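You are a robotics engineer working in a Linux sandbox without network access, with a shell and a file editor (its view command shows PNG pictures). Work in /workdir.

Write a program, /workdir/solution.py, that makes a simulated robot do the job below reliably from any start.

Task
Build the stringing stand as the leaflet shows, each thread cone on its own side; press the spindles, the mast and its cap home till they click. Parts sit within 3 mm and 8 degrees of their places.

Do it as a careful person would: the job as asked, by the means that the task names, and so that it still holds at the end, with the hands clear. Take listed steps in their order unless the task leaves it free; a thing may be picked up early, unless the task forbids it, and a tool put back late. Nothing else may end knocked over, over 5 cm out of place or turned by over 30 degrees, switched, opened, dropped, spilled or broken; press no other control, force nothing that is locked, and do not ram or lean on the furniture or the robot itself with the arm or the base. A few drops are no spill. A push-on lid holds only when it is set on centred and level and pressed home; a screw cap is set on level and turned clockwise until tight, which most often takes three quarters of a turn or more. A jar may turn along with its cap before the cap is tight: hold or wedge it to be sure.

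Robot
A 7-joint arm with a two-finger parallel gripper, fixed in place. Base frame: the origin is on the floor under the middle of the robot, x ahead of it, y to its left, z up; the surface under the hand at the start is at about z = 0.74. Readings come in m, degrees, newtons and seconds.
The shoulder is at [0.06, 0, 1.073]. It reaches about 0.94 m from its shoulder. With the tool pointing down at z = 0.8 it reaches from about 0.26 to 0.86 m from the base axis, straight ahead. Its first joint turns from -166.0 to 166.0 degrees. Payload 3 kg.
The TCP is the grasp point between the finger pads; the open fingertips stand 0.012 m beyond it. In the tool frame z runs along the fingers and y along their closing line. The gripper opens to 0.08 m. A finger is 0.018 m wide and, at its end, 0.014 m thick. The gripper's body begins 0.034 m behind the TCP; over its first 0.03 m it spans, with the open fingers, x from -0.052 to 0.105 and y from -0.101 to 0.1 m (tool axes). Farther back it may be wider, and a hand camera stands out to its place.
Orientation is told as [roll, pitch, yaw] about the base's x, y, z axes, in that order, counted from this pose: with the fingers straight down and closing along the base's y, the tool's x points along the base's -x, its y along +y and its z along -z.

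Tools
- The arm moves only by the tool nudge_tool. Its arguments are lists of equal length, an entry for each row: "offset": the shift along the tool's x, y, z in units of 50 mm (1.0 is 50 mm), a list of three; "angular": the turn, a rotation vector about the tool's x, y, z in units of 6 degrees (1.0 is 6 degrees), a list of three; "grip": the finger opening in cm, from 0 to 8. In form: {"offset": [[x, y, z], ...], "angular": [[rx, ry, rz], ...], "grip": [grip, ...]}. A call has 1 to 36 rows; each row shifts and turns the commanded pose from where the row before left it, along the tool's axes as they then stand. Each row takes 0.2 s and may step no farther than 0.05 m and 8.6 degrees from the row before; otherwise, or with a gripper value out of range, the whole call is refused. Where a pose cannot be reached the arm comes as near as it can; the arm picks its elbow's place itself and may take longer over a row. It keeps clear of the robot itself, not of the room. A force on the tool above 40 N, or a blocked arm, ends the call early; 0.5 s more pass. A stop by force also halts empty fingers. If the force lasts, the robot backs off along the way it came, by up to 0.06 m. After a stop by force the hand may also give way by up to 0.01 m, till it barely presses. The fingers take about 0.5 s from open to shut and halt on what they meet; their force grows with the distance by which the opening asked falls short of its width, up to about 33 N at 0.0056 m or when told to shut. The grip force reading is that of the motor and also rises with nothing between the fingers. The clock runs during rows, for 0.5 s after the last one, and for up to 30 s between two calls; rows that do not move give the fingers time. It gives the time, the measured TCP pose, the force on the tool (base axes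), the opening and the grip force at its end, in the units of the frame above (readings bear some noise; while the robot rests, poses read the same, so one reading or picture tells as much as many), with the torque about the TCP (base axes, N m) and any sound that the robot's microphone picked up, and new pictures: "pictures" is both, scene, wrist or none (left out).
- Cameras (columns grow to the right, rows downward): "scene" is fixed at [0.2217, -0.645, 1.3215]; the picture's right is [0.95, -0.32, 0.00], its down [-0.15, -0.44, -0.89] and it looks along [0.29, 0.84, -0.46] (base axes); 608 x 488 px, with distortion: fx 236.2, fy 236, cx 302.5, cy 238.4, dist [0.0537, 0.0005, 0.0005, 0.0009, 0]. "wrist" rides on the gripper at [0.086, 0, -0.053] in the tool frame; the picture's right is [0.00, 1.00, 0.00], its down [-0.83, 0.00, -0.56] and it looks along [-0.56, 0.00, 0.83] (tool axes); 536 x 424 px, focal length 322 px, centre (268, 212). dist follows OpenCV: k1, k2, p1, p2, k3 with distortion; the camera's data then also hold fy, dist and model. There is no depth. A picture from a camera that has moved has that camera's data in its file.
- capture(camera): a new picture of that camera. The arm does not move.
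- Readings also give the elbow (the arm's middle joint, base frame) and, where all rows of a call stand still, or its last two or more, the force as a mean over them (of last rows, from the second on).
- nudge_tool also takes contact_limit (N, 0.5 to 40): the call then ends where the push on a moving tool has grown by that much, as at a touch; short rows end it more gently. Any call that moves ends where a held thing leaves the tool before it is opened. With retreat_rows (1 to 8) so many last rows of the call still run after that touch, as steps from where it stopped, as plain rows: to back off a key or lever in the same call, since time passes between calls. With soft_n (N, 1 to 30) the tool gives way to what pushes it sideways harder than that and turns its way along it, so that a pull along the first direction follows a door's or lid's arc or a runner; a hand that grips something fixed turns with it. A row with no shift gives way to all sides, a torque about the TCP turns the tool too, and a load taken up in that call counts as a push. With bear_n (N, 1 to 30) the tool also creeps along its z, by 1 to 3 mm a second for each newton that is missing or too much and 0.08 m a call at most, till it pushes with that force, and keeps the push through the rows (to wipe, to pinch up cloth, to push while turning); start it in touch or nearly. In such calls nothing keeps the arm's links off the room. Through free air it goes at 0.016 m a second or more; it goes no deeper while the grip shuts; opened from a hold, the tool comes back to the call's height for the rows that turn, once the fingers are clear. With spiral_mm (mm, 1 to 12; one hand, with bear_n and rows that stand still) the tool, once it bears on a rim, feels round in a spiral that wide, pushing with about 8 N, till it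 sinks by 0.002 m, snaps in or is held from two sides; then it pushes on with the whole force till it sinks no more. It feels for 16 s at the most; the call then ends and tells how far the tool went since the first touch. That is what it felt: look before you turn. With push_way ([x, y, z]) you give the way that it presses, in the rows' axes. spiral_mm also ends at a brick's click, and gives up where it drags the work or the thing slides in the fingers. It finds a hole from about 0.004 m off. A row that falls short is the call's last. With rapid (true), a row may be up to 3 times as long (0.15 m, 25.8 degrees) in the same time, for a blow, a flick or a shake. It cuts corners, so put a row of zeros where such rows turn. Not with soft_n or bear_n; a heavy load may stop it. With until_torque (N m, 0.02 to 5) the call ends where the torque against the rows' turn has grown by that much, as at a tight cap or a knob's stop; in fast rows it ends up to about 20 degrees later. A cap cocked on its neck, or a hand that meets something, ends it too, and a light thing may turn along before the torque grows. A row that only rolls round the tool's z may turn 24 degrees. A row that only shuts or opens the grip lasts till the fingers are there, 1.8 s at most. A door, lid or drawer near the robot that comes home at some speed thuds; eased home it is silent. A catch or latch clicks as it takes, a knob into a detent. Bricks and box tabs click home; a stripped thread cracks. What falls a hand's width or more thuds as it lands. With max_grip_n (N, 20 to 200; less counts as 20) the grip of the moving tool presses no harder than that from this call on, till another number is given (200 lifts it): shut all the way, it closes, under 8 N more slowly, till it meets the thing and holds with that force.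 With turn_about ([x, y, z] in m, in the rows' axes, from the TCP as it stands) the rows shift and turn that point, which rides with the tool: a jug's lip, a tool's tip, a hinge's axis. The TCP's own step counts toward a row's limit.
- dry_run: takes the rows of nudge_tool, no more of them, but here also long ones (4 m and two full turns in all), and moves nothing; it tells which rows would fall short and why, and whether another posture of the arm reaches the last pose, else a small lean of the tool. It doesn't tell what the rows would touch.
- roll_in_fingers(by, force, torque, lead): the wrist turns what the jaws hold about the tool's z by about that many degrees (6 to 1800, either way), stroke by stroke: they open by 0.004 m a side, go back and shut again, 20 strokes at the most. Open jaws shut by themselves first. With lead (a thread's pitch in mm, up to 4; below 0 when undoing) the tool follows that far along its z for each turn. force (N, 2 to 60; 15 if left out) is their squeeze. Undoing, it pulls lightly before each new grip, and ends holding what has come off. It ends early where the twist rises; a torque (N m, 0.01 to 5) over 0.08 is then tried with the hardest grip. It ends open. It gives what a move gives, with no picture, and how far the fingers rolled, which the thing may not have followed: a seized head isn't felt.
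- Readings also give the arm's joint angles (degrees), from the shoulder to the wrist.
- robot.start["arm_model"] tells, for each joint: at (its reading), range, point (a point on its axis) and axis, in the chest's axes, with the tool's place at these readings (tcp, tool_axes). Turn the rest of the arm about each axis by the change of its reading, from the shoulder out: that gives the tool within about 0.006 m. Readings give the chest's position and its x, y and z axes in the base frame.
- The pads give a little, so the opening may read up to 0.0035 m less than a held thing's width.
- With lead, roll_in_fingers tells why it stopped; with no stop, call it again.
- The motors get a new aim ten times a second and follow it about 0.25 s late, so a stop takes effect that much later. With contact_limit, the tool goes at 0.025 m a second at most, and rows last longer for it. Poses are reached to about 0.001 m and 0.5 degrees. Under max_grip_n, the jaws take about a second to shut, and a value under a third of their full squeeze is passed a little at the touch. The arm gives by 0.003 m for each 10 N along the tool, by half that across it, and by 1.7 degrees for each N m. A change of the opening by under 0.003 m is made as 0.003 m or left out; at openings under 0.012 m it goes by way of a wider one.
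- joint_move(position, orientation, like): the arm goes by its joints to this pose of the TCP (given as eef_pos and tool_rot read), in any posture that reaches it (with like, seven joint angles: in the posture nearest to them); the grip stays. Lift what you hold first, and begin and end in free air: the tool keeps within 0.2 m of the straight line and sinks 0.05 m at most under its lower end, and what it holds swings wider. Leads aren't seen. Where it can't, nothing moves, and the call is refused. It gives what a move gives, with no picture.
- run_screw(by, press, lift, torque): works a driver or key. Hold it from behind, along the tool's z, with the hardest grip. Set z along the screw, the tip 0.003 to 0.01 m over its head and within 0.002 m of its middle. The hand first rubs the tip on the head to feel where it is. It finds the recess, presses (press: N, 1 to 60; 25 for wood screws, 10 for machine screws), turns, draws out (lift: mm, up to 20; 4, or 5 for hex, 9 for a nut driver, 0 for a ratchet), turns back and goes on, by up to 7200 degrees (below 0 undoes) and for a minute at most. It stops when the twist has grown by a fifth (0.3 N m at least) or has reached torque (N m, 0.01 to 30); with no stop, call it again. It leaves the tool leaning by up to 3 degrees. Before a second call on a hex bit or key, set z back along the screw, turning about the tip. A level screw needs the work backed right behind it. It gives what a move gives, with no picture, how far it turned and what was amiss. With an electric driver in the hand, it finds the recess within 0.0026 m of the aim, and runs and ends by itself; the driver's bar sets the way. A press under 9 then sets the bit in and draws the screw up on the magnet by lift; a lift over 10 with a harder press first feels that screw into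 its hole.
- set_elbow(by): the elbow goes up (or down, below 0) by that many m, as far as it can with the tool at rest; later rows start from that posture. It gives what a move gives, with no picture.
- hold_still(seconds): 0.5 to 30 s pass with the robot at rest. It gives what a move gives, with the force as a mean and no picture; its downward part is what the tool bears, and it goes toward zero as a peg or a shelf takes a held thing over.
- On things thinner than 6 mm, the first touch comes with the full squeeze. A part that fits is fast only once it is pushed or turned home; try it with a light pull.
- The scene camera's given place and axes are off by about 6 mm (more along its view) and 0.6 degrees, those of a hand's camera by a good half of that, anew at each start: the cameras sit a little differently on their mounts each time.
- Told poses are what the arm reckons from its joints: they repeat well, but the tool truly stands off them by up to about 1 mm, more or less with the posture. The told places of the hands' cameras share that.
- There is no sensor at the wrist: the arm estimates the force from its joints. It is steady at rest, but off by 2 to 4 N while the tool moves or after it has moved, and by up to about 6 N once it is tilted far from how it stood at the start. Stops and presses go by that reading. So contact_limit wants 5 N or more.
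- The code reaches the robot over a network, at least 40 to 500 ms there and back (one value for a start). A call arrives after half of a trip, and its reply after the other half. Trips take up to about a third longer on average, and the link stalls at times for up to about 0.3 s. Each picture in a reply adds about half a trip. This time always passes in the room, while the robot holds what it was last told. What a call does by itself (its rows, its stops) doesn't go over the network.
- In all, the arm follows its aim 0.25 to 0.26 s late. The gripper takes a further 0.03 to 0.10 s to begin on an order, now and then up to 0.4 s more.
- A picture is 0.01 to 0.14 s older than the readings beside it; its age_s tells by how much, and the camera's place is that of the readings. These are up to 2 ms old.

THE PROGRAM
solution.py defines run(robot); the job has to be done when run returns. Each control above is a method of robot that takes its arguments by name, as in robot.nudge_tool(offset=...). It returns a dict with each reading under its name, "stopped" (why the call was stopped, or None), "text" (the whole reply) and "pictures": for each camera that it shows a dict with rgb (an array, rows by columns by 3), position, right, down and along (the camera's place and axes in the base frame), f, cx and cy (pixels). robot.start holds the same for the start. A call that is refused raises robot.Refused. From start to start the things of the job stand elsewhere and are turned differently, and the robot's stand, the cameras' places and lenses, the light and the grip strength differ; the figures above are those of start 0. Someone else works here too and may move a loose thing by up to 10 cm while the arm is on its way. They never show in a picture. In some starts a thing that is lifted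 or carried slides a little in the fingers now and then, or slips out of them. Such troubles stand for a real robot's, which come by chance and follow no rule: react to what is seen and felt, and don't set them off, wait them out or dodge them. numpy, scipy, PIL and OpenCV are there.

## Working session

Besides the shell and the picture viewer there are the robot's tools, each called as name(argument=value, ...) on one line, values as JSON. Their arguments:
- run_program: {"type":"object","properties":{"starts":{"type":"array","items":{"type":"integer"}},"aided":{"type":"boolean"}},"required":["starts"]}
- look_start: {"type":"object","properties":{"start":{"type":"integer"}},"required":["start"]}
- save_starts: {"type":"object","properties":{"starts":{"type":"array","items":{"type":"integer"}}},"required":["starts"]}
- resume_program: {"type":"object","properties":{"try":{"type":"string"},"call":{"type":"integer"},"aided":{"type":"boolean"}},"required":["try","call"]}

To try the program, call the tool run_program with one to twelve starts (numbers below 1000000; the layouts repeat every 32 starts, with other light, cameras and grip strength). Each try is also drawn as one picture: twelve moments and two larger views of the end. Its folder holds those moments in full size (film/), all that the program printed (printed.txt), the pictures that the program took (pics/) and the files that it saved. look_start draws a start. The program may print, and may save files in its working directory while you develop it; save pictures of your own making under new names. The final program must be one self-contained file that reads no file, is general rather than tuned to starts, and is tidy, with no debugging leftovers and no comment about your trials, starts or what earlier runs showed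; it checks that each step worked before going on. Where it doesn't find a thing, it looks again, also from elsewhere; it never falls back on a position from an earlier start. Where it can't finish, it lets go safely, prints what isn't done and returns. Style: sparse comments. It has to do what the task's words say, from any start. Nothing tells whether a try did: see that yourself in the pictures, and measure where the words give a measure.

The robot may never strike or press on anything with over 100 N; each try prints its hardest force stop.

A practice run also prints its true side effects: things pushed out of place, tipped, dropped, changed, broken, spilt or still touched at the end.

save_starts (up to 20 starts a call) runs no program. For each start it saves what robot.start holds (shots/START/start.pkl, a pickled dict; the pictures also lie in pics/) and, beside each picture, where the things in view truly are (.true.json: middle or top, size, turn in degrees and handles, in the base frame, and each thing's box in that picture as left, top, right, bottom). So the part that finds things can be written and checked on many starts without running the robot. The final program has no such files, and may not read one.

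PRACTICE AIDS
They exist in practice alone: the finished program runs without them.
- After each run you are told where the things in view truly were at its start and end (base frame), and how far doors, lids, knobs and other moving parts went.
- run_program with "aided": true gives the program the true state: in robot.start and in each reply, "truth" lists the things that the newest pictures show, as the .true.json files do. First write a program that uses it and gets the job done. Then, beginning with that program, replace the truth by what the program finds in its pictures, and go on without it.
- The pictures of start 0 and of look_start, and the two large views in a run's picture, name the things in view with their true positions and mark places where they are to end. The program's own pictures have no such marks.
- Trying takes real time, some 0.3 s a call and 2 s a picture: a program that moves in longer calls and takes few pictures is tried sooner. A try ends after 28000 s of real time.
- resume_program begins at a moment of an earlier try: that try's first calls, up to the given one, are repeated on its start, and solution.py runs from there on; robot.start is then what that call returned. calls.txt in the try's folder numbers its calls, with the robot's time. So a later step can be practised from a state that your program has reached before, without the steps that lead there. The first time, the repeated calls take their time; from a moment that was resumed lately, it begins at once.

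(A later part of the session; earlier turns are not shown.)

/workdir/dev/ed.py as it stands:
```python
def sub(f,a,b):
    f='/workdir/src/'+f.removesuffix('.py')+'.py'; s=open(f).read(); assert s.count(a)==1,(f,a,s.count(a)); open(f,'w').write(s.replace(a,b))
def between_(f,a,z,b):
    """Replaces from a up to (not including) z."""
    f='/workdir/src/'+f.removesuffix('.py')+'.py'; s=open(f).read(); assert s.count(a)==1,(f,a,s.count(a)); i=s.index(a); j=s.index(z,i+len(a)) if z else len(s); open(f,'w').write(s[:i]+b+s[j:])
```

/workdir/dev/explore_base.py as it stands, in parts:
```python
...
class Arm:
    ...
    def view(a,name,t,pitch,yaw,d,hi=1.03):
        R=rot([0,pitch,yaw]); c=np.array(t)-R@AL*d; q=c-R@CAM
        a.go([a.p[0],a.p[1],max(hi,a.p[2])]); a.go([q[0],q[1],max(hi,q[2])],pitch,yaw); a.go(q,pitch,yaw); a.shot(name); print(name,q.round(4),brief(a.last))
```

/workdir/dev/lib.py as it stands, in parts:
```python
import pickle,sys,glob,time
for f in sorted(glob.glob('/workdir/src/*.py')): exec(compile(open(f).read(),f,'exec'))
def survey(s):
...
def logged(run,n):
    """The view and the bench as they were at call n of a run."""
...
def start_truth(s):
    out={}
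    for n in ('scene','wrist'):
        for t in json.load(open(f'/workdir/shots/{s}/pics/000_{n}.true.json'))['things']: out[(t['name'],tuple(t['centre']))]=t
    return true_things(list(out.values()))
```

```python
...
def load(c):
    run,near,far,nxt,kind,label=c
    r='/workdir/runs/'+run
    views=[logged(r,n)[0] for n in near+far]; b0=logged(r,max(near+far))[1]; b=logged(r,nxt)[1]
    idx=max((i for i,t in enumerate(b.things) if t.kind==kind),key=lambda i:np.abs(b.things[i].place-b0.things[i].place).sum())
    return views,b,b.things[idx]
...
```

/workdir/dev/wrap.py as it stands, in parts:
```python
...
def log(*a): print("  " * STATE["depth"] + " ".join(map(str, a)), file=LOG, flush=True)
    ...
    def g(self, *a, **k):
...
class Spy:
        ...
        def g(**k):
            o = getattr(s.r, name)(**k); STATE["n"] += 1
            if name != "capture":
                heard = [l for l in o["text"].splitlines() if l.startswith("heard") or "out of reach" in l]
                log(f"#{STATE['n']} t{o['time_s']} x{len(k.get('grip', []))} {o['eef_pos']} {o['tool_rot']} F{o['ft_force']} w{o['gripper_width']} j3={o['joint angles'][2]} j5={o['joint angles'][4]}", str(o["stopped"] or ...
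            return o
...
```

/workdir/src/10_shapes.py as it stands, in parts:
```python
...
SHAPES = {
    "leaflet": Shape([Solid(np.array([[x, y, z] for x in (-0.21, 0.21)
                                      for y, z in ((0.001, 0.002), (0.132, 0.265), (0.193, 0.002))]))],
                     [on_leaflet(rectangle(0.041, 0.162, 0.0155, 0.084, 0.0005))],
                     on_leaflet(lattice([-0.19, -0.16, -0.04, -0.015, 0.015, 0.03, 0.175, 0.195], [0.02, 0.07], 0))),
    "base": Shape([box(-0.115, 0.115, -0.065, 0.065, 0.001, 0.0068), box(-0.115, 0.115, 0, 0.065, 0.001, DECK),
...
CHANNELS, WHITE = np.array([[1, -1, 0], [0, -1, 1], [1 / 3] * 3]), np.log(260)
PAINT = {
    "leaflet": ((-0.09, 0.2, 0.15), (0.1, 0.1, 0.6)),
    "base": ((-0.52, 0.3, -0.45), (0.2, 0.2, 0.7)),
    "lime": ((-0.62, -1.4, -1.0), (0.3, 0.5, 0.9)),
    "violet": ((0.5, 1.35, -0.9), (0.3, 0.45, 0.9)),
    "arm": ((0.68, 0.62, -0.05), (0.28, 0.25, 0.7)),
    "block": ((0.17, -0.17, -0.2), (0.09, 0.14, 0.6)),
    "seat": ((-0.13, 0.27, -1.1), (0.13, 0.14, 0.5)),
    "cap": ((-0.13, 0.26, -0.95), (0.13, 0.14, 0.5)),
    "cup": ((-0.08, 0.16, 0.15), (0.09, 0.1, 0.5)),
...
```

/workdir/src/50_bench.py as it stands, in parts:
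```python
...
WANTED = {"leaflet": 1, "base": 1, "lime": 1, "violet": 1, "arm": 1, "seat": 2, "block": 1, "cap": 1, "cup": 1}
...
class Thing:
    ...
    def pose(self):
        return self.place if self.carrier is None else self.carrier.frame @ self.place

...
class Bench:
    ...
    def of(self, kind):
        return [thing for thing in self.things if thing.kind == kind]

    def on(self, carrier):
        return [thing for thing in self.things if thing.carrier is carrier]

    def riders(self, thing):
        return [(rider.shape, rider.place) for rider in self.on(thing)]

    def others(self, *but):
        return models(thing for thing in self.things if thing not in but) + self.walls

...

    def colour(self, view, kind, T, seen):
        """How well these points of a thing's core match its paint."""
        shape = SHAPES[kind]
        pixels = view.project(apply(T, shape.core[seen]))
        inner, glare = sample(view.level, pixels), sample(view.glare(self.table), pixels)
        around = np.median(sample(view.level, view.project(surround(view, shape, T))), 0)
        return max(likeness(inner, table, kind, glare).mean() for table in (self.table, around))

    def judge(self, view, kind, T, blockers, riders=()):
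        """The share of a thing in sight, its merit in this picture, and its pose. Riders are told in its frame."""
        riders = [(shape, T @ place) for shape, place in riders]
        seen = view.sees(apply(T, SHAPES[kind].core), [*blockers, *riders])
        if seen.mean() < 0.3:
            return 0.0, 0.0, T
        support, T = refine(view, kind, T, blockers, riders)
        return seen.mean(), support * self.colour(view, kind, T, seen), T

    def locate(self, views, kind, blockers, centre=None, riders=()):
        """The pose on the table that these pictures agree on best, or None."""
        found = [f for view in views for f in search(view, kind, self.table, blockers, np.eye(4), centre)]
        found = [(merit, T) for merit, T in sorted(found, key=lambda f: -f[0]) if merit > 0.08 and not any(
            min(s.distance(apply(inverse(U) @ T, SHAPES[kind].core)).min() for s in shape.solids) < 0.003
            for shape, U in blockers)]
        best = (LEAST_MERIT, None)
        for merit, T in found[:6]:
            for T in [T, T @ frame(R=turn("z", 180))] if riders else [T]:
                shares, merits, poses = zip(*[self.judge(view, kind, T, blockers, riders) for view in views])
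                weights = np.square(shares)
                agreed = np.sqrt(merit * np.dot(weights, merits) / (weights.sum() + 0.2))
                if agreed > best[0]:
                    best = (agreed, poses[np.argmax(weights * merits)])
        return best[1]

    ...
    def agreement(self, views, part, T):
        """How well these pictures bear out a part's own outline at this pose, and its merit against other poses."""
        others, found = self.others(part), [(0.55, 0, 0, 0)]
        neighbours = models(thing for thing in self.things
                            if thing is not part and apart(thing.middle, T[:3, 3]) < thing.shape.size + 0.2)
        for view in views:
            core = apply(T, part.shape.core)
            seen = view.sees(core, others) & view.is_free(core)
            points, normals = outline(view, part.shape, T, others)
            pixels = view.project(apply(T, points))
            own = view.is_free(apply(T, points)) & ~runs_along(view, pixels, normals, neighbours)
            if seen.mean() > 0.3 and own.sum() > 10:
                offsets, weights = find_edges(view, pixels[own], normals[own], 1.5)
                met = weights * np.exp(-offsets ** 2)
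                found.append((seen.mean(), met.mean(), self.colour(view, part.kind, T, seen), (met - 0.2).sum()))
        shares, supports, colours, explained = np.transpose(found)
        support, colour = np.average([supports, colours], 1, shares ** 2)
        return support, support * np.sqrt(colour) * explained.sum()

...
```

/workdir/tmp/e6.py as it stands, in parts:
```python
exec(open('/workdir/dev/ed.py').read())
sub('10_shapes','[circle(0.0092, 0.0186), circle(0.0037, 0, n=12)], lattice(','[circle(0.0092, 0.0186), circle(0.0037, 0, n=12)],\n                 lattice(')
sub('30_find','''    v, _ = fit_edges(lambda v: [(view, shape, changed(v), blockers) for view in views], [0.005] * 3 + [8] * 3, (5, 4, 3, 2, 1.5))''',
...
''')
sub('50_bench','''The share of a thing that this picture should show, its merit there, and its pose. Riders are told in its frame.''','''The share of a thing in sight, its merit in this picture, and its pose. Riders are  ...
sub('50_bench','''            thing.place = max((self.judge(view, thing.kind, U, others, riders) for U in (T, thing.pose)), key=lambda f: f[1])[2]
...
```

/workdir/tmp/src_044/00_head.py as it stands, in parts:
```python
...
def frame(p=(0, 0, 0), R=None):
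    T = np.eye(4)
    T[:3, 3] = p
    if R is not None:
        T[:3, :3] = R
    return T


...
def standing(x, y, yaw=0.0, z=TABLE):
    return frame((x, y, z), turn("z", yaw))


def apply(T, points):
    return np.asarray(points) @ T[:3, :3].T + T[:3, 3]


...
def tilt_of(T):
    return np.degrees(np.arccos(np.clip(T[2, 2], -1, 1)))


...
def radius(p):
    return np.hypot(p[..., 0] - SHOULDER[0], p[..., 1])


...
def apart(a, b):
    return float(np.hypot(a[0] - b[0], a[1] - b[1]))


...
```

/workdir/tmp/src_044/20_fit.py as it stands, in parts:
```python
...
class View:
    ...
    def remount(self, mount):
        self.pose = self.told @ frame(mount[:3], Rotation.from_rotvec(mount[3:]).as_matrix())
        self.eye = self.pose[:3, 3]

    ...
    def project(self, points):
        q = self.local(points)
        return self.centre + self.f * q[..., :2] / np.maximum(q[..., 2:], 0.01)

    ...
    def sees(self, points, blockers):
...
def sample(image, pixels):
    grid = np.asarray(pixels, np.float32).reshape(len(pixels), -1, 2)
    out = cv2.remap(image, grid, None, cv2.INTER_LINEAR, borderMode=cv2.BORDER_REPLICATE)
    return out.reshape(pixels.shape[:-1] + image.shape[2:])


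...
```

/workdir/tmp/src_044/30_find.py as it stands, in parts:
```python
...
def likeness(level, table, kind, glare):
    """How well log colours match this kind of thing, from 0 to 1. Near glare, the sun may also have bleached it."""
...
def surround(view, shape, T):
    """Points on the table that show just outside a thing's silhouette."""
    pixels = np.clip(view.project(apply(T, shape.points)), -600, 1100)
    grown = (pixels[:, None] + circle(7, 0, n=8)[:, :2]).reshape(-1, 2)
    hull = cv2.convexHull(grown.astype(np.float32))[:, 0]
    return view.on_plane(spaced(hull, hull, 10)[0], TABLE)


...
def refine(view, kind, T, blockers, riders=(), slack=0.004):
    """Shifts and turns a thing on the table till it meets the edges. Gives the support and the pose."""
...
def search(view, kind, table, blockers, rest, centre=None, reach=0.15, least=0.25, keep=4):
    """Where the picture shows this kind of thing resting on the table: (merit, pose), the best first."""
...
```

View /workdir/tmp/a.png

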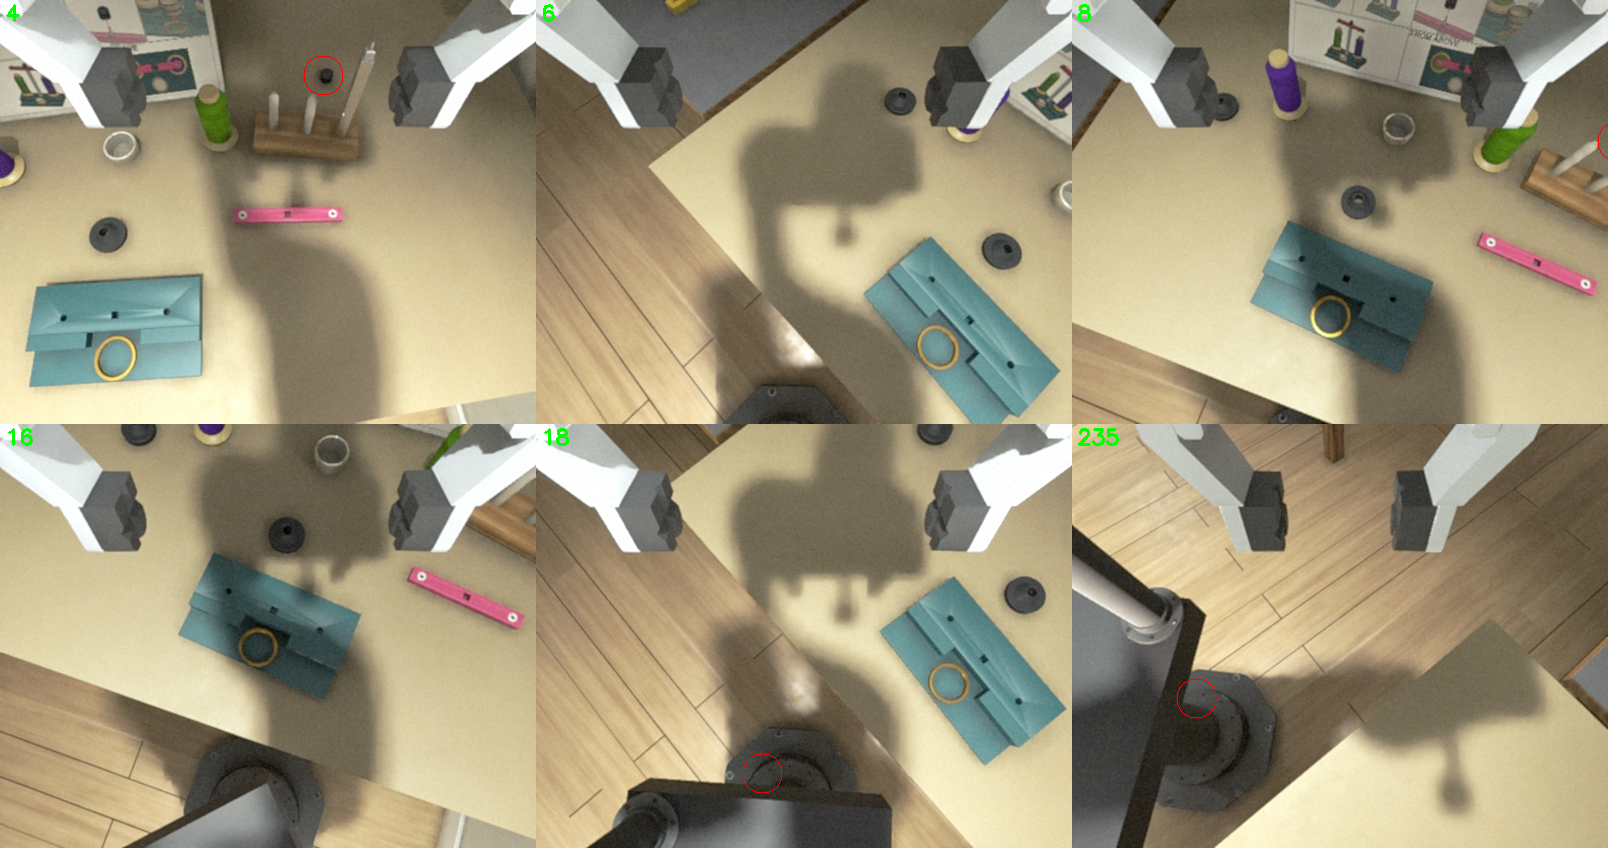

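```bash
cd /workdir && cat > /tmp/v.py <<'EOF'
exec(open('/workdir/dev/lib.py').read())
np.set_printoptions(precision=2,suppress=True,linewidth=200)
def stats(v,b,kind,T,tag):
    sh=SHAPES[kind]; inner=sample(v.level,v.project(apply(T,sh.core))); sur=sample(v.level,v.project(surround(v,sh,T)))
    print(tag,'inner',(np.median(inner,0)-b.table)@CHANNELS.T,'around',(np.median(sur,0)-b.table)@CHANNELS.T,'contrast',(np.median(inner,0)-np.median(sur,0))@CHANNELS.T,
      'judge',np.round(b.judge(v,kind,T,[])[:2],2),'search',[round(float(m),2) for m,U in search(v,kind,b.table,[],np.eye(4),T[:3,3],0.02)])
for n,p in ((4,(.798,.415)),(18,(-0.0147,0.2478)),(235,(-0.0516,0.2645)),(241,(-0.1938,0.1813))):
    v,b=logged('046_start30',n); b16=logged('046_start30',16)[1]; v.remount(b16.mount); b.table=b16.table
    stats(v,b,'cap',standing(*p),n)
print(b.table)
rs={}
for s in range(1000,1064):
    for k,T in start_truth(s): rs.setdefault(k,[]).append(radius(T[:3,3]))
print({k:(round(min(r),2),round(max(r),2)) for k,r in rs.items()})
EOF
python3 /tmp/v.py; cat dev/t_sun.py | head -40; ls runs | grep -c start; ls runs/*/survey.pkl 2>/dev/null | wc -l; ls runs/*/log.txt | wc -l
```

```text
4 inner [-0.11  0.21 -1.63] around [-0.03  0.   -0.78] contrast [-0.09  0.21 -0.85] judge [1.   0.43] search [0.0]
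18 inner [-0.11  0.22 -1.22] around [-0.11  0.21 -1.38] contrast [0.01 0.01 0.16] judge [1.   0.21] search [0.14, 0.08, 0.02]
235 inner [-0.13  0.24 -0.9 ] around [-0.09  0.14 -1.62] contrast [-0.04  0.1   0.73] judge [1.   0.21] search [0.13, 0.09]
241 inner [-0.14  0.23 -0.86] around [-0.14  0.21 -0.99] contrast [-0.    0.02  0.13] judge [1.   0.21] search [0.16, 0.08]
[5.13 5.   4.72]
{'base': (np.float64(0.38), np.float64(0.75)), 'seat': (np.float64(0.34), np.float64(0.88)), 'lime': (np.float64(0.29), np.float64(0.9)), 'violet': (np.float64(0.31), np.float64(0.79)), 'arm': (np.float64(0.39), np.float64(0.83)), 'cup': (np.float64(0.4), np.float64(0.84)), 'spindle': (np.float64(0.52), np.float64(0.83)), 'mast': (np.float64(0.59), np.float64(0.87)), 'cap': (np.float64(0.39), np.float64(0.85)), 'block': (np.float64(0.55), np.float64(0.77)), 'leaflet': (np.float64(0.81), np.float64(0.81))}
exec(open('/workdir/dev/lib.py').read())
np.set_printoptions(precision=2,suppress=True,linewidth=160)
for a in sys.argv[1:]:
    run=sorted(glob.glob(f'/workdir/runs/*_start{a}'))[-1]; s=int(a)
    fs=sorted(glob.glob(f'{run}/pics/*wrist.png'))[1:]
    V=[plain_view(f) for f in fs[:16 if s==155 else 7]]; th=start_truth(s)
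    b=Bench(None); b.table=table_colour(V[:4]); print(s,'table',np.exp(b.table)-8)
    B=[T for k,T in th if k=='base'][0]
    b.calibrate([V[3],*V[4:7]],B)
    for v in V: v.remount(b.mount)
    for k,T in th:
        if k not in WANTED or k=='leaflet': continue
        for i,v in enumerate(V):
            oth=[(SHAPES[kk],U) for kk,U in th if U is not T and kk in SHAPES]
            core=apply(T,SHAPES[k].core); seen=v.sees(core,oth)
            if seen.mean()<.3 or sample(v.glare(b.table),v.project(core[seen])).mean()<.3: continue
            inner=sample(v.level,v.project(core[seen])); ar=np.median(sample(v.level,v.project(surround(v,SHAPES[k],T))),0)
            sup,U=refine(v,k,T,oth); f=search(v,k,b.table,[],np.eye(4))
            print(' ',k,i,'rgb',(np.exp(np.median(inner,0))-8).round(),'ar',(np.exp(ar)-8).round(),'like %.2f -> %.2f'%(likeness(inner,b.table,k,np.zeros(len(inner))).mean(),b.colour(v,k,T,seen)),'sup %.2f'%sup,'err %.1f'%(1e3*apart(U[:3,3],T[:3,3])),[(round(float(m),2),round(1e3*apart(U[:3,3],T[:3,3]))) for m,U in f[:3]])
    b.take_stock(V[1:4]); print(b.missing())
    for v in V[7:]:
        if b.missing(): b.take_stock([v]); print(b.missing())
    for t in b.things:
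        c=[apart(t.pose[:3,3],U[:3,3]) for k,U in th if k==t.kind]
        if c and min(c)>.004: print('  off',t.kind,round(min(c)*1e3))
223
32
154
```

```bash
cd /workdir && cat > dev/t_contrast.py <<'EOF'
exec(open('/workdir/dev/lib.py').read())
import re,os
rng=np.random.default_rng(0); rows=[]
runs=[r for r in sorted(glob.glob('/workdir/runs/0[2-4]*_start*')) if os.path.exists(r+'/log.txt') and glob.glob(r+'/v*.pkl')]
for run in runs[int(sys.argv[1])::2]:
    ns=[int(x) for x in re.findall(r'glance view(\d+)',open(run+'/log.txt').read())]
    for n in rng.permutation(ns)[:6]:
        try: v,b=logged(run,n)
        except Exception as e: continue
        for t in b.on(None):
            if t.kind not in WANTED or t.kind=='leaflet' or tilt_of(t.pose)>1: continue
            oth=b.others(t,*b.on(t)); share,merit,T=b.judge(v,t.kind,t.pose,oth,b.riders(t))
            if share<.5 or merit<.15: continue
            seen=v.sees(apply(T,t.shape.core),oth+[(s,T@p) for s,p in b.riders(t)])
            inner=np.median(sample(v.level,v.project(apply(T,t.shape.core[seen]))),0); ar=np.median(sample(v.level,v.project(surround(v,t.shape,T))),0)
            rows.append((run[14:],int(n),t.kind,merit,CHANNELS@(inner-b.table),CHANNELS@(inner-ar),T))
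pickle.dump(rows,open(f'/workdir/tmp/contrast{sys.argv[1]}.pkl','wb'))
EOF
export OMP_NUM_THREADS=1; (python3 dev/t_contrast.py 0 & python3 dev/t_contrast.py 1; wait); python3 - <<'EOF'
exec(open('/workdir/dev/lib.py').read())
np.set_printoptions(precision=2,suppress=True,linewidth=200)
rows=sum((pickle.load(open(f'tmp/contrast{i}.pkl','rb')) for i in (0,1)),[])
for k in WANTED:
    R=[r for r in rows if r[2]==k]
    if not R: continue
    mean,width=np.array(PAINT[k]); d=mean/width
    s=np.array([(r[5]/width)@d/(d@d) for r in R]); br=np.array([r[4][2] for r in R]); c=np.array([r[5][2] for r in R])
    print(k,len(R),'s',np.percentile(s,(0,1,5,50)),'bright',np.percentile(br,(0,1,5,25,50,75,95,99,100)),'contrast',np.percentile(c,(50,95,99,100)))
    if k in('cap','seat'): print([(r[0],r[1],round(x,2)) for x,r in sorted(zip(s,R),key=lambda z:z[0])[:5]])
EOF
```

```text
base 442 s [0.01 0.34 0.6  0.91] bright [-1.19 -0.91 -0.79 -0.61 -0.52 -0.43 -0.3  -0.21 -0.13] contrast [-0.43 -0.2  -0.1  -0.  ]
lime 156 s [0.8  0.82 0.89 1.  ] bright [-1.45 -1.42 -1.35 -1.22 -1.12 -1.02 -0.82 -0.68 -0.6 ] contrast [-1.03 -0.64 -0.44 -0.38]
violet 201 s [0.79 0.88 0.92 1.03] bright [-1.52 -1.35 -1.27 -1.13 -1.04 -0.93 -0.67 -0.5  -0.34] contrast [-0.92 -0.59 -0.35  0.1 ]
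arm 276 s [0.46 0.63 0.81 1.07] bright [-0.84 -0.68 -0.51 -0.27 -0.1   0.    0.15  0.22  0.3 ] contrast [0.   0.16 0.22 0.28]
seat 204 s [0.5  0.66 0.72 0.86] bright [-1.67 -1.63 -1.4  -1.1  -0.92 -0.75 -0.53 -0.46 -0.38] contrast [-0.84 -0.53 -0.49 -0.48]
[('039_start1006', 16, np.float64(0.5)), ('029_start128', 93, np.float64(0.62)), ('024_start77', 58, np.float64(0.66)), ('046_start118', 72, np.float64(0.68)), ('024_start118', 199, np.float64(0.68))]
block 340 s [0.24 0.55 0.68 0.95] bright [-0.96 -0.81 -0.65 -0.42 -0.25 -0.14  0.01  0.08  0.09] contrast [0.01 0.12 0.18 0.23]
cap 339 s [0.59 0.67 0.75 0.96] bright [-1.58 -1.47 -1.34 -1.17 -1.02 -0.76 -0.5  -0.37 -0.31] contrast [-0.83 -0.49 -0.43 -0.4 ]
[('046_start76', 138, np.float64(0.59)), ('039_start1091', 208, np.float64(0.61)), ('028_start82', 127, np.float64(0.66)), ('024_start76', 65, np.float64(0.67)), ('028_start76', 311, np.float64(0.67))]
cup 275 s [-0.35  0.1   0.41  0.78] bright [-1.09 -0.81 -0.52 -0.21 -0.1   0.06  0.26  0.36  0.51] contrast [-0.05  0.23  0.42  0.46]
```

```bash
cd /workdir && cat > dev/t_dark.py <<'EOF'
import sys
src=sys.argv[2]
code=open('/workdir/dev/lib.py').read().replace("/workdir/src/",f"/workdir/{src}/")
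exec(code)
import re,os
runs=[r for r in sorted(glob.glob('/workdir/runs/0[2-4]*_start*')) if os.path.exists(r+'/log.txt') and glob.glob(r+'/v*.pkl')]
seen=set(); miss=false=total=0
for run in runs[::-1]:
    log=open(run+'/log.txt').read(); s=run.split('start')[1]
    m=re.search(r'take_stock \(view(\d+) view(\d+) view(\d+)\)',log); g=re.search(r'glance view(\d+)',log)
    if not m or not g or s in seen: continue
    seen.add(s)
    if len(seen)%2!=int(sys.argv[1]): continue
    b=logged(run,int(g.group(1)))[1]
    if s=='30': b.of('cap')[0].place=standing(.798,.415)
    more=[int(x) for x in re.findall(r'take_stock \(view(\d+)\)',log)]
    V=[logged(run,int(n))[0] for n in [*m.groups(),*more]]
    for v in V: v.remount(b.mount)
    line=''
    for t in b.of('seat')+b.of('cap'):
        T=b.locate(V[:3],t.kind,b.others(t)); total+=1
        if T is None: miss+=1; line+=f' miss-{t.kind}'
        elif apart(T[:3,3],t.pose[:3,3])>.01: false+=1; line+=f' WRONG-{t.kind}{T[:2,3].round(2)}'
    for k in('seat','cap'):
        for i,v in enumerate(V):
            T=b.locate([v],k,b.others())
            if T is not None: false+=1; line+=f' ghost-{k}{i}{T[:2,3].round(2)}'
    if line: print(run[14:],line,flush=True)
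print('total',total,'miss',miss,'false',false)
EOF
cp -r src tmp/src_046; python3 - <<'EOF'
exec(open('dev/ed.py').read())
sub('10_shapes','"seat": ((-0.13, 0.27, -1.1), (0.13, 0.14, 0.5)),','"seat": ((-0.13, 0.27, -1.1), (0.13, 0.14, 0.65)),')
sub('10_shapes','"cap": ((-0.13, 0.26, -0.95), (0.13, 0.14, 0.5)),','"cap": ((-0.13, 0.26, -1.1), (0.13, 0.14, 0.65)),')
between_('50_bench','    def colour(self','    def locate(','''    def colour(self, view, kind, T, seen):
        """How well these points of a thing's core match its paint, and how much darker they are than its surround."""
        shape = SHAPES[kind]
        pixels = view.project(apply(T, shape.core[seen]))
        inner, glare = sample(view.level, pixels), sample(view.glare(self.table), pixels)
        around = np.median(sample(view.level, view.project(surround(view, shape, T))), 0)
        match = max(likeness(inner, table, kind, glare).mean() for table in (self.table, around))
        return match, np.median((around - inner).mean(1))

    def judge(self, view, kind, T, blockers, riders=()):
        """The share of a thing in sight, its merit in this picture, and its pose. Riders are told in its frame."""
        riders = [(shape, T @ place) for shape, place in riders]
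        seen = view.sees(apply(T, SHAPES[kind].core), [*blockers, *riders])
        if seen.mean() < 0.3:
            return 0.0, 0.0, T
        support, T = refine(view, kind, T, blockers, riders)
        match, darker = self.colour(view, kind, T, seen)
        # The robot's own stand has the colour of the black parts, but not the table's round it.
        return seen.mean(), support * match * (kind not in ("seat", "cap") or darker > 0.2), T

''')
sub('50_bench','self.colour(view, part.kind, T, seen), (met','self.colour(view, part.kind, T, seen)[0], (met')
EOF
export OMP_NUM_THREADS=1; (timeout 3000 python3 dev/t_dark.py 0 tmp/src_046 > tmp/d_old.txt 2>&1 & timeout 3000 python3 dev/t_dark.py 0 src > tmp/d_new.txt 2>&1; wait); cat tmp/d_old.txt; echo; cat tmp/d_new.txt
```

```text
046_start30  miss-cap ghost-cap4[-0.01  0.25]
039_start1056  ghost-seat1[0.11 0.29] ghost-cap0[0.36 0.03] ghost-cap1[0.09 0.31]
029_start135  ghost-cap0[0.37 0.06]
029_start131  ghost-cap0[0.36 0.07] ghost-cap1[0.12 0.3 ]
024_start127  ghost-cap1[0.22 0.25]
total 96 miss 1 false 8

046_start30  ghost-cap2[0.12 0.3 ]
039_start1056  ghost-cap0[0.36 0.03]
total 96 miss 0 false 2
```

```bash
cd /workdir && grep -v "riders" runs/046_start9/log.txt | awk '/DROP/{f=1} f' | grep -v "^ *< " | awk '/carry_out mast cap/{exit} 1' | grep -v "find_fallen\|glance" | cut -c1-250 | head -130
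```

```text
    DROP arm[0.6344 0.1234 0.9763 y-145.7 t30.1]
    #200 t461.9 x3 [0.6576, 0.1779, 1.009] [0.1, 45.0, 55.2] F[-1.1, -0.2, -2.1] w0.0337 j3=7.5 j5=-26.9 
    #201 t463.9 x6 [0.6577, 0.1778, 1.0293] [0.2, 44.9, 55.4] F[-2.6, -0.5, -0.6] w0.0 j3=7.3 j5=-27.1 
    !! Trouble mount it slipped in the fingers
  > recover it slipped in the fingers guide arm
    #202 t465.1 x2 [0.6577, 0.1778, 1.0398] [0.2, 44.9, 55.3] F[-2.5, 0.4, 0.1] w0.0 j3=7.2 j5=-27.3 
  > mount guide arm
    > fetch guide arm
      > make_room guide arm
      choose guide arm -> (arm[0.6546 0.1734 0.7400 y-124.7 t0.0] None) s0.79
      > review arm[0.6546 0.1734 0.7400 y-124.7 t0.0]
        > retrace arm[0.6546 0.1734 0.7400 y-124.7 t0.0]
          > travel (0.5970 0.1566 1.1300 y16.3 p15.0)
            #203 t468.9 x10 [0.597, 0.1561, 1.13] [-0.2, 14.6, 16.4] F[-0.7, -1.5, 0.5] w0.0795 j3=6.7 j5=-1.2 
          > travel (0.6546 0.1734 1.1000 y96.3 p15.0)
            #205 t472.7 x12 [0.6543, 0.1741, 1.0995] [0.0, 15.1, 96.3] F[0.0, -1.5, 0.0] w0.0795 j3=12.9 j5=-18.2 
          > travel (0.6546 0.1734 1.1000 y-43.7 p15.0)
            #207 t478.3 x21 [0.6543, 0.1738, 1.0995] [-0.2, 15.1, -43.9] F[-1.3, -1.2, 0.7] w0.0795 j3=-0.2 j5=12.7 
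          > travel (0.7366 0.0306 0.8716 y2.6 p15.0)
            #209 t495.8 x8 [0.7367, 0.0312, 0.8875] [0.1, 15.1, 2.8] F[-0.7, -0.3, -0.5] w0.0795 j3=0.2 j5=-0.1 
            #210 t497.4 x4 [0.7363, 0.0305, 0.8721] [0.1, 15.0, 2.8] F[-0.9, 0.4, 0.9] w0.0795 j3=0.2 j5=-0.1 
          > travel (0.7366 0.0306 0.8716 y82.6 p15.0)
            #212 t501.5 x13 [0.7369, 0.0304, 0.8876] [-0.2, 14.9, 82.2] F[-1.2, -0.1, -0.1] w0.0795 j3=7.7 j5=-23.2 
            #213 t503.1 x4 [0.7369, 0.0308, 0.8711] [0.1, 15.1, 82.5] F[-1.8, -0.4, 1.4] w0.0795 j3=7.4 j5=-23.7 
          > travel (0.7366 0.0306 0.8716 y-57.4 p15.0)
            #215 t509.0 x22 [0.7367, 0.0313, 0.8883] [0.0, 14.9, -57.5] F[-0.6, -1.3, -2.2] w0.0795 j3=-5.4 j5=17.9 
            #216 t510.6 x4 [0.7362, 0.0306, 0.8716] [0.0, 14.9, -57.4] F[-1.3, -0.1, -1.5] w0.0795 j3=-5.2 j5=18.1 
          tell_ends (view211 view214 view217) (view204 view206 view208) arm[0.7368 0.0293 0.7358 y6.4 t12.8] -> True s0.28
          tell_faces (view211 view214 view217) arm[0.7351 0.0325 0.7518 y6.4 t176.6] [0.6546 0.1734 0.7400 y-124.7 t0.0] -> None s0.28
      choose guide arm -> (arm[0.7351 0.0325 0.7518 y6.4 t176.6] None) s0.28
      > relay arm[0.7351 0.0325 0.7518 y6.4 t176.6]
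        > pick arm[0.7351 0.0325 0.7518 y6.4 t176.6] (0.7379 0.0083 0.7580 y186.4 p35.0)
          > take_hold arm[0.7351 0.0325 0.7518 y6.4 t176.6] (0.7379 0.0083 0.7580 y186.4 p35.0)
            > travel (0.7379 0.0083 0.7960 y186.4 p35.0)
              #218 t546.2 x36 [0.6381, 0.0094, 1.0077] [-0.2, 31.8, 147.9] F[0.3, -0.1, 0.2] w0.0795 j3=5.9 j5=-46.0 
              #219 t549.7 x13 [0.738, 0.0086, 0.8456] [0.2, 34.9, -173.3] F[-0.4, -0.5, 0.4] w0.0795 j3=7.7 j5=-3.9 
              #220 t552.7 x11 [0.7378, 0.009, 0.7961] [-0.3, 34.7, -173.6] F[0.7, 0.8, 0.6] w0.0795 j3=6.9 j5=-5.3 
            fit_near view221 arm[0.7351 0.0325 0.7518 y6.4 t176.6] -> (0.6014 [0.7346 0.0333 0.7518 y6.4 t176.6]) s0.60
            #222 t556.0 x9 [0.7376, 0.0088, 0.76] [0.2, 34.9, -173.8] F[0.8, 0.1, 0.7] w0.0795 j3=4.7 j5=-5.3 
            #223 t557.1 x1 [0.7376, 0.0089, 0.758] [0.2, 34.9, -173.8] F[1.2, 0.5, 1.6] w0.0795 j3=4.6 j5=-5.3 
            #224 t559.1 x2 [0.7371, 0.0091, 0.7575] [0.0, 35.2, -173.9] F[0.3, -0.5, 1.5] w0.0211 j3=4.9 j5=-5.6 
          #225 t560.7 x4 [0.7367, 0.0086, 0.7869] [0.0, 35.2, -173.9] F[1.0, 0.0, -0.5] w0.0211 j3=5.1 j5=-6.4 
        > put_down arm[0.7369 0.0086 0.7826 y6.1 t179.9] [0.5036 0.2433 0.8250 y-151.3 t90.0]
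          fit_held view226 arm[0.7369 0.0086 0.7826 y6.1 t179.9] -> 0.6548 s0.13
          > travel (0.5084 0.2462 0.8529 y208.7 p-54.6)
            #227 t565.9 x29 [0.5399, 0.0077, 0.9596] [0.2, 35.1, -173.7] F[0.3, -0.6, -1.4] w0.0211 j3=23.5 j5=-90.0  out of reach, approached as far as the arm can: row 10 (row 10: the arm can't take that pose from this posture; short by 0.013 m and
            !! Trouble travel the arm was stopped on its way
  > recover the arm was stopped on its way guide arm
    #228 t569.9 x6 [0.5398, 0.0078, 1.0091] [0.0, 35.0, -173.7] F[-2.2, 0.4, 0.5] w0.0215 j3=-64.9 j5=-68.9 
    fit_held view229 arm[0.5377 0.0074 1.0036 y6.9 t179.6] -> 0.6489 s0.17
  > mount guide arm
    > review base[0.6869 0.2050 0.7400 y68.0 t0.0]
      > travel (0.6299 0.1863 1.1300 y18.1 p15.0)
        #230 t578.2 x27 [0.6299, 0.1861, 1.1306] [0.2, 15.0, 18.4] F[0.6, -0.6, -3.0] w0.0211 j3=-42.5 j5=13.1 
      locate (view231) base [0.6869 0.205  0.7535] -> None s0.03
      find_again view231 base[0.6869 0.2050 0.7400 y68.0 t0.0] -> False s0.03
      > travel (0.6869 0.2050 1.1000 y98.1 p15.0)
        #232 t583.4 x12 [0.687, 0.2057, 1.1004] [-0.2, 15.6, 97.7] F[-0.3, -2.5, -2.3] w0.0215 j3=-32.0 j5=-2.8 
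      locate (view233) base None -> None s0.03
      find_again view233 base[0.6869 0.2050 0.7400 y68.0 t0.0] -> False s0.03
      > travel (0.6869 0.2050 1.1000 y-41.9 p15.0)
        #234 t602.5 x21 [0.6874, 0.2055, 1.0996] [0.1, 15.5, -41.7] F[-0.6, 0.2, -1.3] w0.0211 j3=-48.8 j5=35.6 
        check view235 cap[0.8138 -0.0898 0.7400 y-0.0 t0.0] -> False s0.40
        locate (view235) cap [ 0.8138 -0.0898  0.7493] () -> None s0.40
        find_again view235 cap[0.8138 -0.0898 0.7400 y-0.0 t0.0] -> False s0.40
      locate (view235) base [0.6871 0.2057 0.7535] -> None s0.64
      find_again view235 base[0.6871 0.2057 0.7400 y67.9 t0.0] -> False s0.64
    > line_up arm[0.6903 0.2031 1.0953 y138.9 t160.2] guide arm
      !! Trouble line_up it can't be brought there as it is held
  > recover it can't be brought there as it is held guide arm
    #236 t604.4 x1 [0.6876, 0.2055, 1.1018] [0.1, 15.5, -41.7] F[-0.3, -0.1, -1.5] w0.0211 j3=-48.8 j5=35.5 
    > put_down arm[0.6905 0.2031 1.0975 y138.9 t160.2]
      fit_held view237 arm[0.6905 0.2031 1.0975 y138.9 t160.2] -> 0.7067 s0.18
      > travel (0.5082 0.2459 0.8528 y208.7 p-54.3)
        #238 t615.4 x36 [0.5242, 0.2308, 0.9904] [0.0, -38.9, 154.0] F[-1.0, 0.4, -0.5] w0.0211 j3=-33.8 j5=33.6 
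        #239 t618.8 x13 [0.509, 0.2465, 0.9031] [-0.3, -54.2, -150.8] F[-0.2, 0.1, -1.5] w0.0211 j3=-23.9 j5=10.5 
        #240 t622.1 x12 [0.5081, 0.2465, 0.8523] [-0.2, -54.2, -150.9] F[-2.5, -0.9, -1.0] w0.0211 j3=-21.8 j5=11.3 
      fit_held view241 arm[0.5036 0.2439 0.8545 y103.8 t90.1] -> 0.6682 s0.31
      #242 t627.9 x19 [0.5078, 0.2462, 0.8232] [-0.1, -54.7, -151.0] F[-0.9, -1.7, 1.5] w0.0211 j3=-22.0 j5=12.5 stopped in row 19: the force on the tool changed by as much as was asked; the commanded po
      > release arm[0.5031 0.2434 0.8254 y148.9 t89.8] [0.5036 0.2433 0.8250 y-151.3 t90.0] None
        #243 t629.3 x2 [0.5078, 0.2461, 0.8231] [-0.1, -54.7, -151.5] F[-1.0, -1.6, 1.7] w0.0343 j3=-22.0 j5=12.7 
        #244 t633.1 x15 [0.5222, 0.2543, 0.9408] [-0.1, -54.7, -151.4] F[-1.0, 1.0, -1.5] w0.0343 j3=-22.8 j5=10.0 
  > mount guide arm
    > fetch guide arm
      > make_room guide arm
      choose guide arm -> (arm[0.5036 0.2433 0.8250 y-151.3 t90.0] None) s0.31
      > review arm[0.5036 0.2433 0.8250 y-151.3 t90.0]
        > retrace arm[0.5036 0.2433 0.8250 y-151.3 t90.0]
          > travel (0.4458 0.2116 1.1300 y28.7 p15.0)
            #245 t641.3 x36 [0.4463, 0.2121, 1.1299] [-0.4, 14.9, 28.8] F[0.4, 0.9, -0.5] w0.0799 j3=-11.0 j5=-2.2 
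          > travel (0.4984 0.2405 1.1000 y108.7 p15.0)
            #247 t645.2 x12 [0.4982, 0.2409, 1.0998] [0.2, 14.8, 109.0] F[-3.0, -0.5, -0.6] w0.0799 j3=-10.5 j5=-16.5 
          > travel (0.4984 0.2405 1.1000 y-31.3 p15.0)
            #249 t651.1 x21 [0.498, 0.2404, 1.1003] [-0.1, 14.9, -31.3] F[-1.6, -1.2, -0.1] w0.0799 j3=-11.0 j5=11.8 
          > travel (0.4982 0.2416 0.9538 y28.9 p15.0)
            #251 t678.8 x9 [0.4984, 0.242, 0.9543] [0.3, 15.0, 29.0] F[-2.0, -1.6, -0.2] w0.0799 j3=-14.4 j5=2.6 
            #252 t679.8 x1 [0.4977, 0.2415, 0.9534] [-0.3, 14.8, 28.7] F[-0.4, -1.9, -0.9] w0.0799 j3=-14.3 j5=2.1 
          > travel (0.4982 0.2416 0.9538 y108.9 p15.0)
            #254 t683.7 x12 [0.4973, 0.2416, 0.9535] [0.3, 15.0, 109.1] F[-1.4, 0.4, -1.5] w0.0799 j3=-8.7 j5=-18.6 
            #255 t684.8 x1 [0.4988, 0.2415, 0.9535] [0.2, 15.0, 108.9] F[-1.5, -0.1, -1.1] w0.0799 j3=-8.8 j5=-18.6 
          > travel (0.4982 0.2416 0.9538 y-31.1 p15.0)
            #257 t690.3 x21 [0.4987, 0.2413, 0.9534] [0.1, 15.1, -31.2] F[0.8, 1.6, 0.1] w0.0799 j3=-13.2 j5=17.0 
            #258 t691.3 x1 [0.4979, 0.2423, 0.9545] [0.1, 15.1, -31.2] F[0.8, 1.4, 0.1] w0.0799 j3=-13.1 j5=17.0 
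          tell_ends (view253 view256 view259) (view246 view248 view250) arm[0.5035 0.2445 0.8238 y26.7 t90.4] -> True s0.20
          tell_faces (view253 view256 view259) arm[0.5032 0.2441 0.8248 y-61.8 t90.0] [0.5036 0.2433 0.8250 y-151.3 t90.0] -> None s0.20
      choose guide arm -> (arm[0.5032 0.2441 0.8248 y-61.8 t90.0] None) s0.20
      > relay arm[0.5032 0.2441 0.8248 y-61.8 t90.0]
        > pick arm[0.5032 0.2441 0.8248 y-61.8 t90.0] (0.4769 0.2573 0.8906 y28.2 p-40.0)
          > take_hold arm[0.5032 0.2441 0.8248 y-61.8 t90.0] (0.4769 0.2573 0.8906 y28.2 p-40.0)
            > travel (0.4769 0.2573 0.9398 y28.2 p-40.0)
              #260 t711.6 x19 [0.4772, 0.2574, 0.9403] [-0.4, -40.2, 28.6] F[1.7, 0.3, 0.9] w0.0799 j3=-85.4 j5=-48.5 
              #261 t712.6 x1 [0.4772, 0.2571, 0.9392] [0.2, -40.1, 28.1] F[1.4, 2.2, -0.3] w0.0799 j3=-84.3 j5=-46.8 
            fit_near view262 arm[0.5032 0.2441 0.8248 y-61.8 t90.0] -> (0.6946 [0.5031 0.2444 0.8248 y-61.4 t90.0]) s0.69
            #263 t716.3 x11 [0.4769, 0.2575, 0.8925] [0.0, -39.7, 28.4] F[2.4, 1.7, 0.5] w0.0799 j3=-52.5 j5=-21.9 
            #264 t717.5 x1 [0.4763, 0.2574, 0.8908] [0.1, -39.8, 28.3] F[2.4, 2.8, -0.7] w0.0799 j3=-49.8 j5=-19.8 
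            #265 t719.0 x2 [0.4763, 0.2574, 0.8908] [0.1, -39.7, 28.3] F[2.2, 2.8, -0.4] w0.0 j3=-49.8 j5=-19.8 
            !! Trouble take_hold the grip missed
  > recover the grip missed guide arm
    #266 t720.4 x2 [0.4763, 0.2574, 0.8908] [0.1, -39.7, 28.3] F[2.2, 2.7, -0.5] w0.0149 j3=-49.8 j5=-19.8 
    #267 t722.4 x6 [0.4763, 0.2569, 0.9401] [0.1, -39.7, 28.3] F[1.1, -1.5, 0.2] w0.0149 j3=-64.0 j5=-4.9 
  > mount guide arm
    > fetch guide arm
      > make_room guide arm
      choose guide arm -> (arm[0.5032 0.2441 0.8248 y-61.8 t90.0] None) s0.69
      > review arm[0.5032 0.2441 0.8248 y-61.8 t90.0]
        > travel (0.5388 0.1441 1.1500 y16.7 p15.0)
          #268 t727.5 x10 [0.5379, 0.1441, 1.1511] [-0.1, 14.9, 16.5] F[0.3, -1.2, -1.4] w0.0149 j3=34.9 j5=0.8 
        #269 t729.6 x0 [0.5382, 0.1442, 1.1512] [-0.1, 14.9, 16.5] F[-1.7, -1.7, -0.9] w0.0149 j3=8.0 j5=0.2 
        > retrace arm[0.5032 0.2441 0.8248 y-61.8 t90.0]
          > travel (0.4454 0.2123 1.1300 y28.9 p15.0)
```

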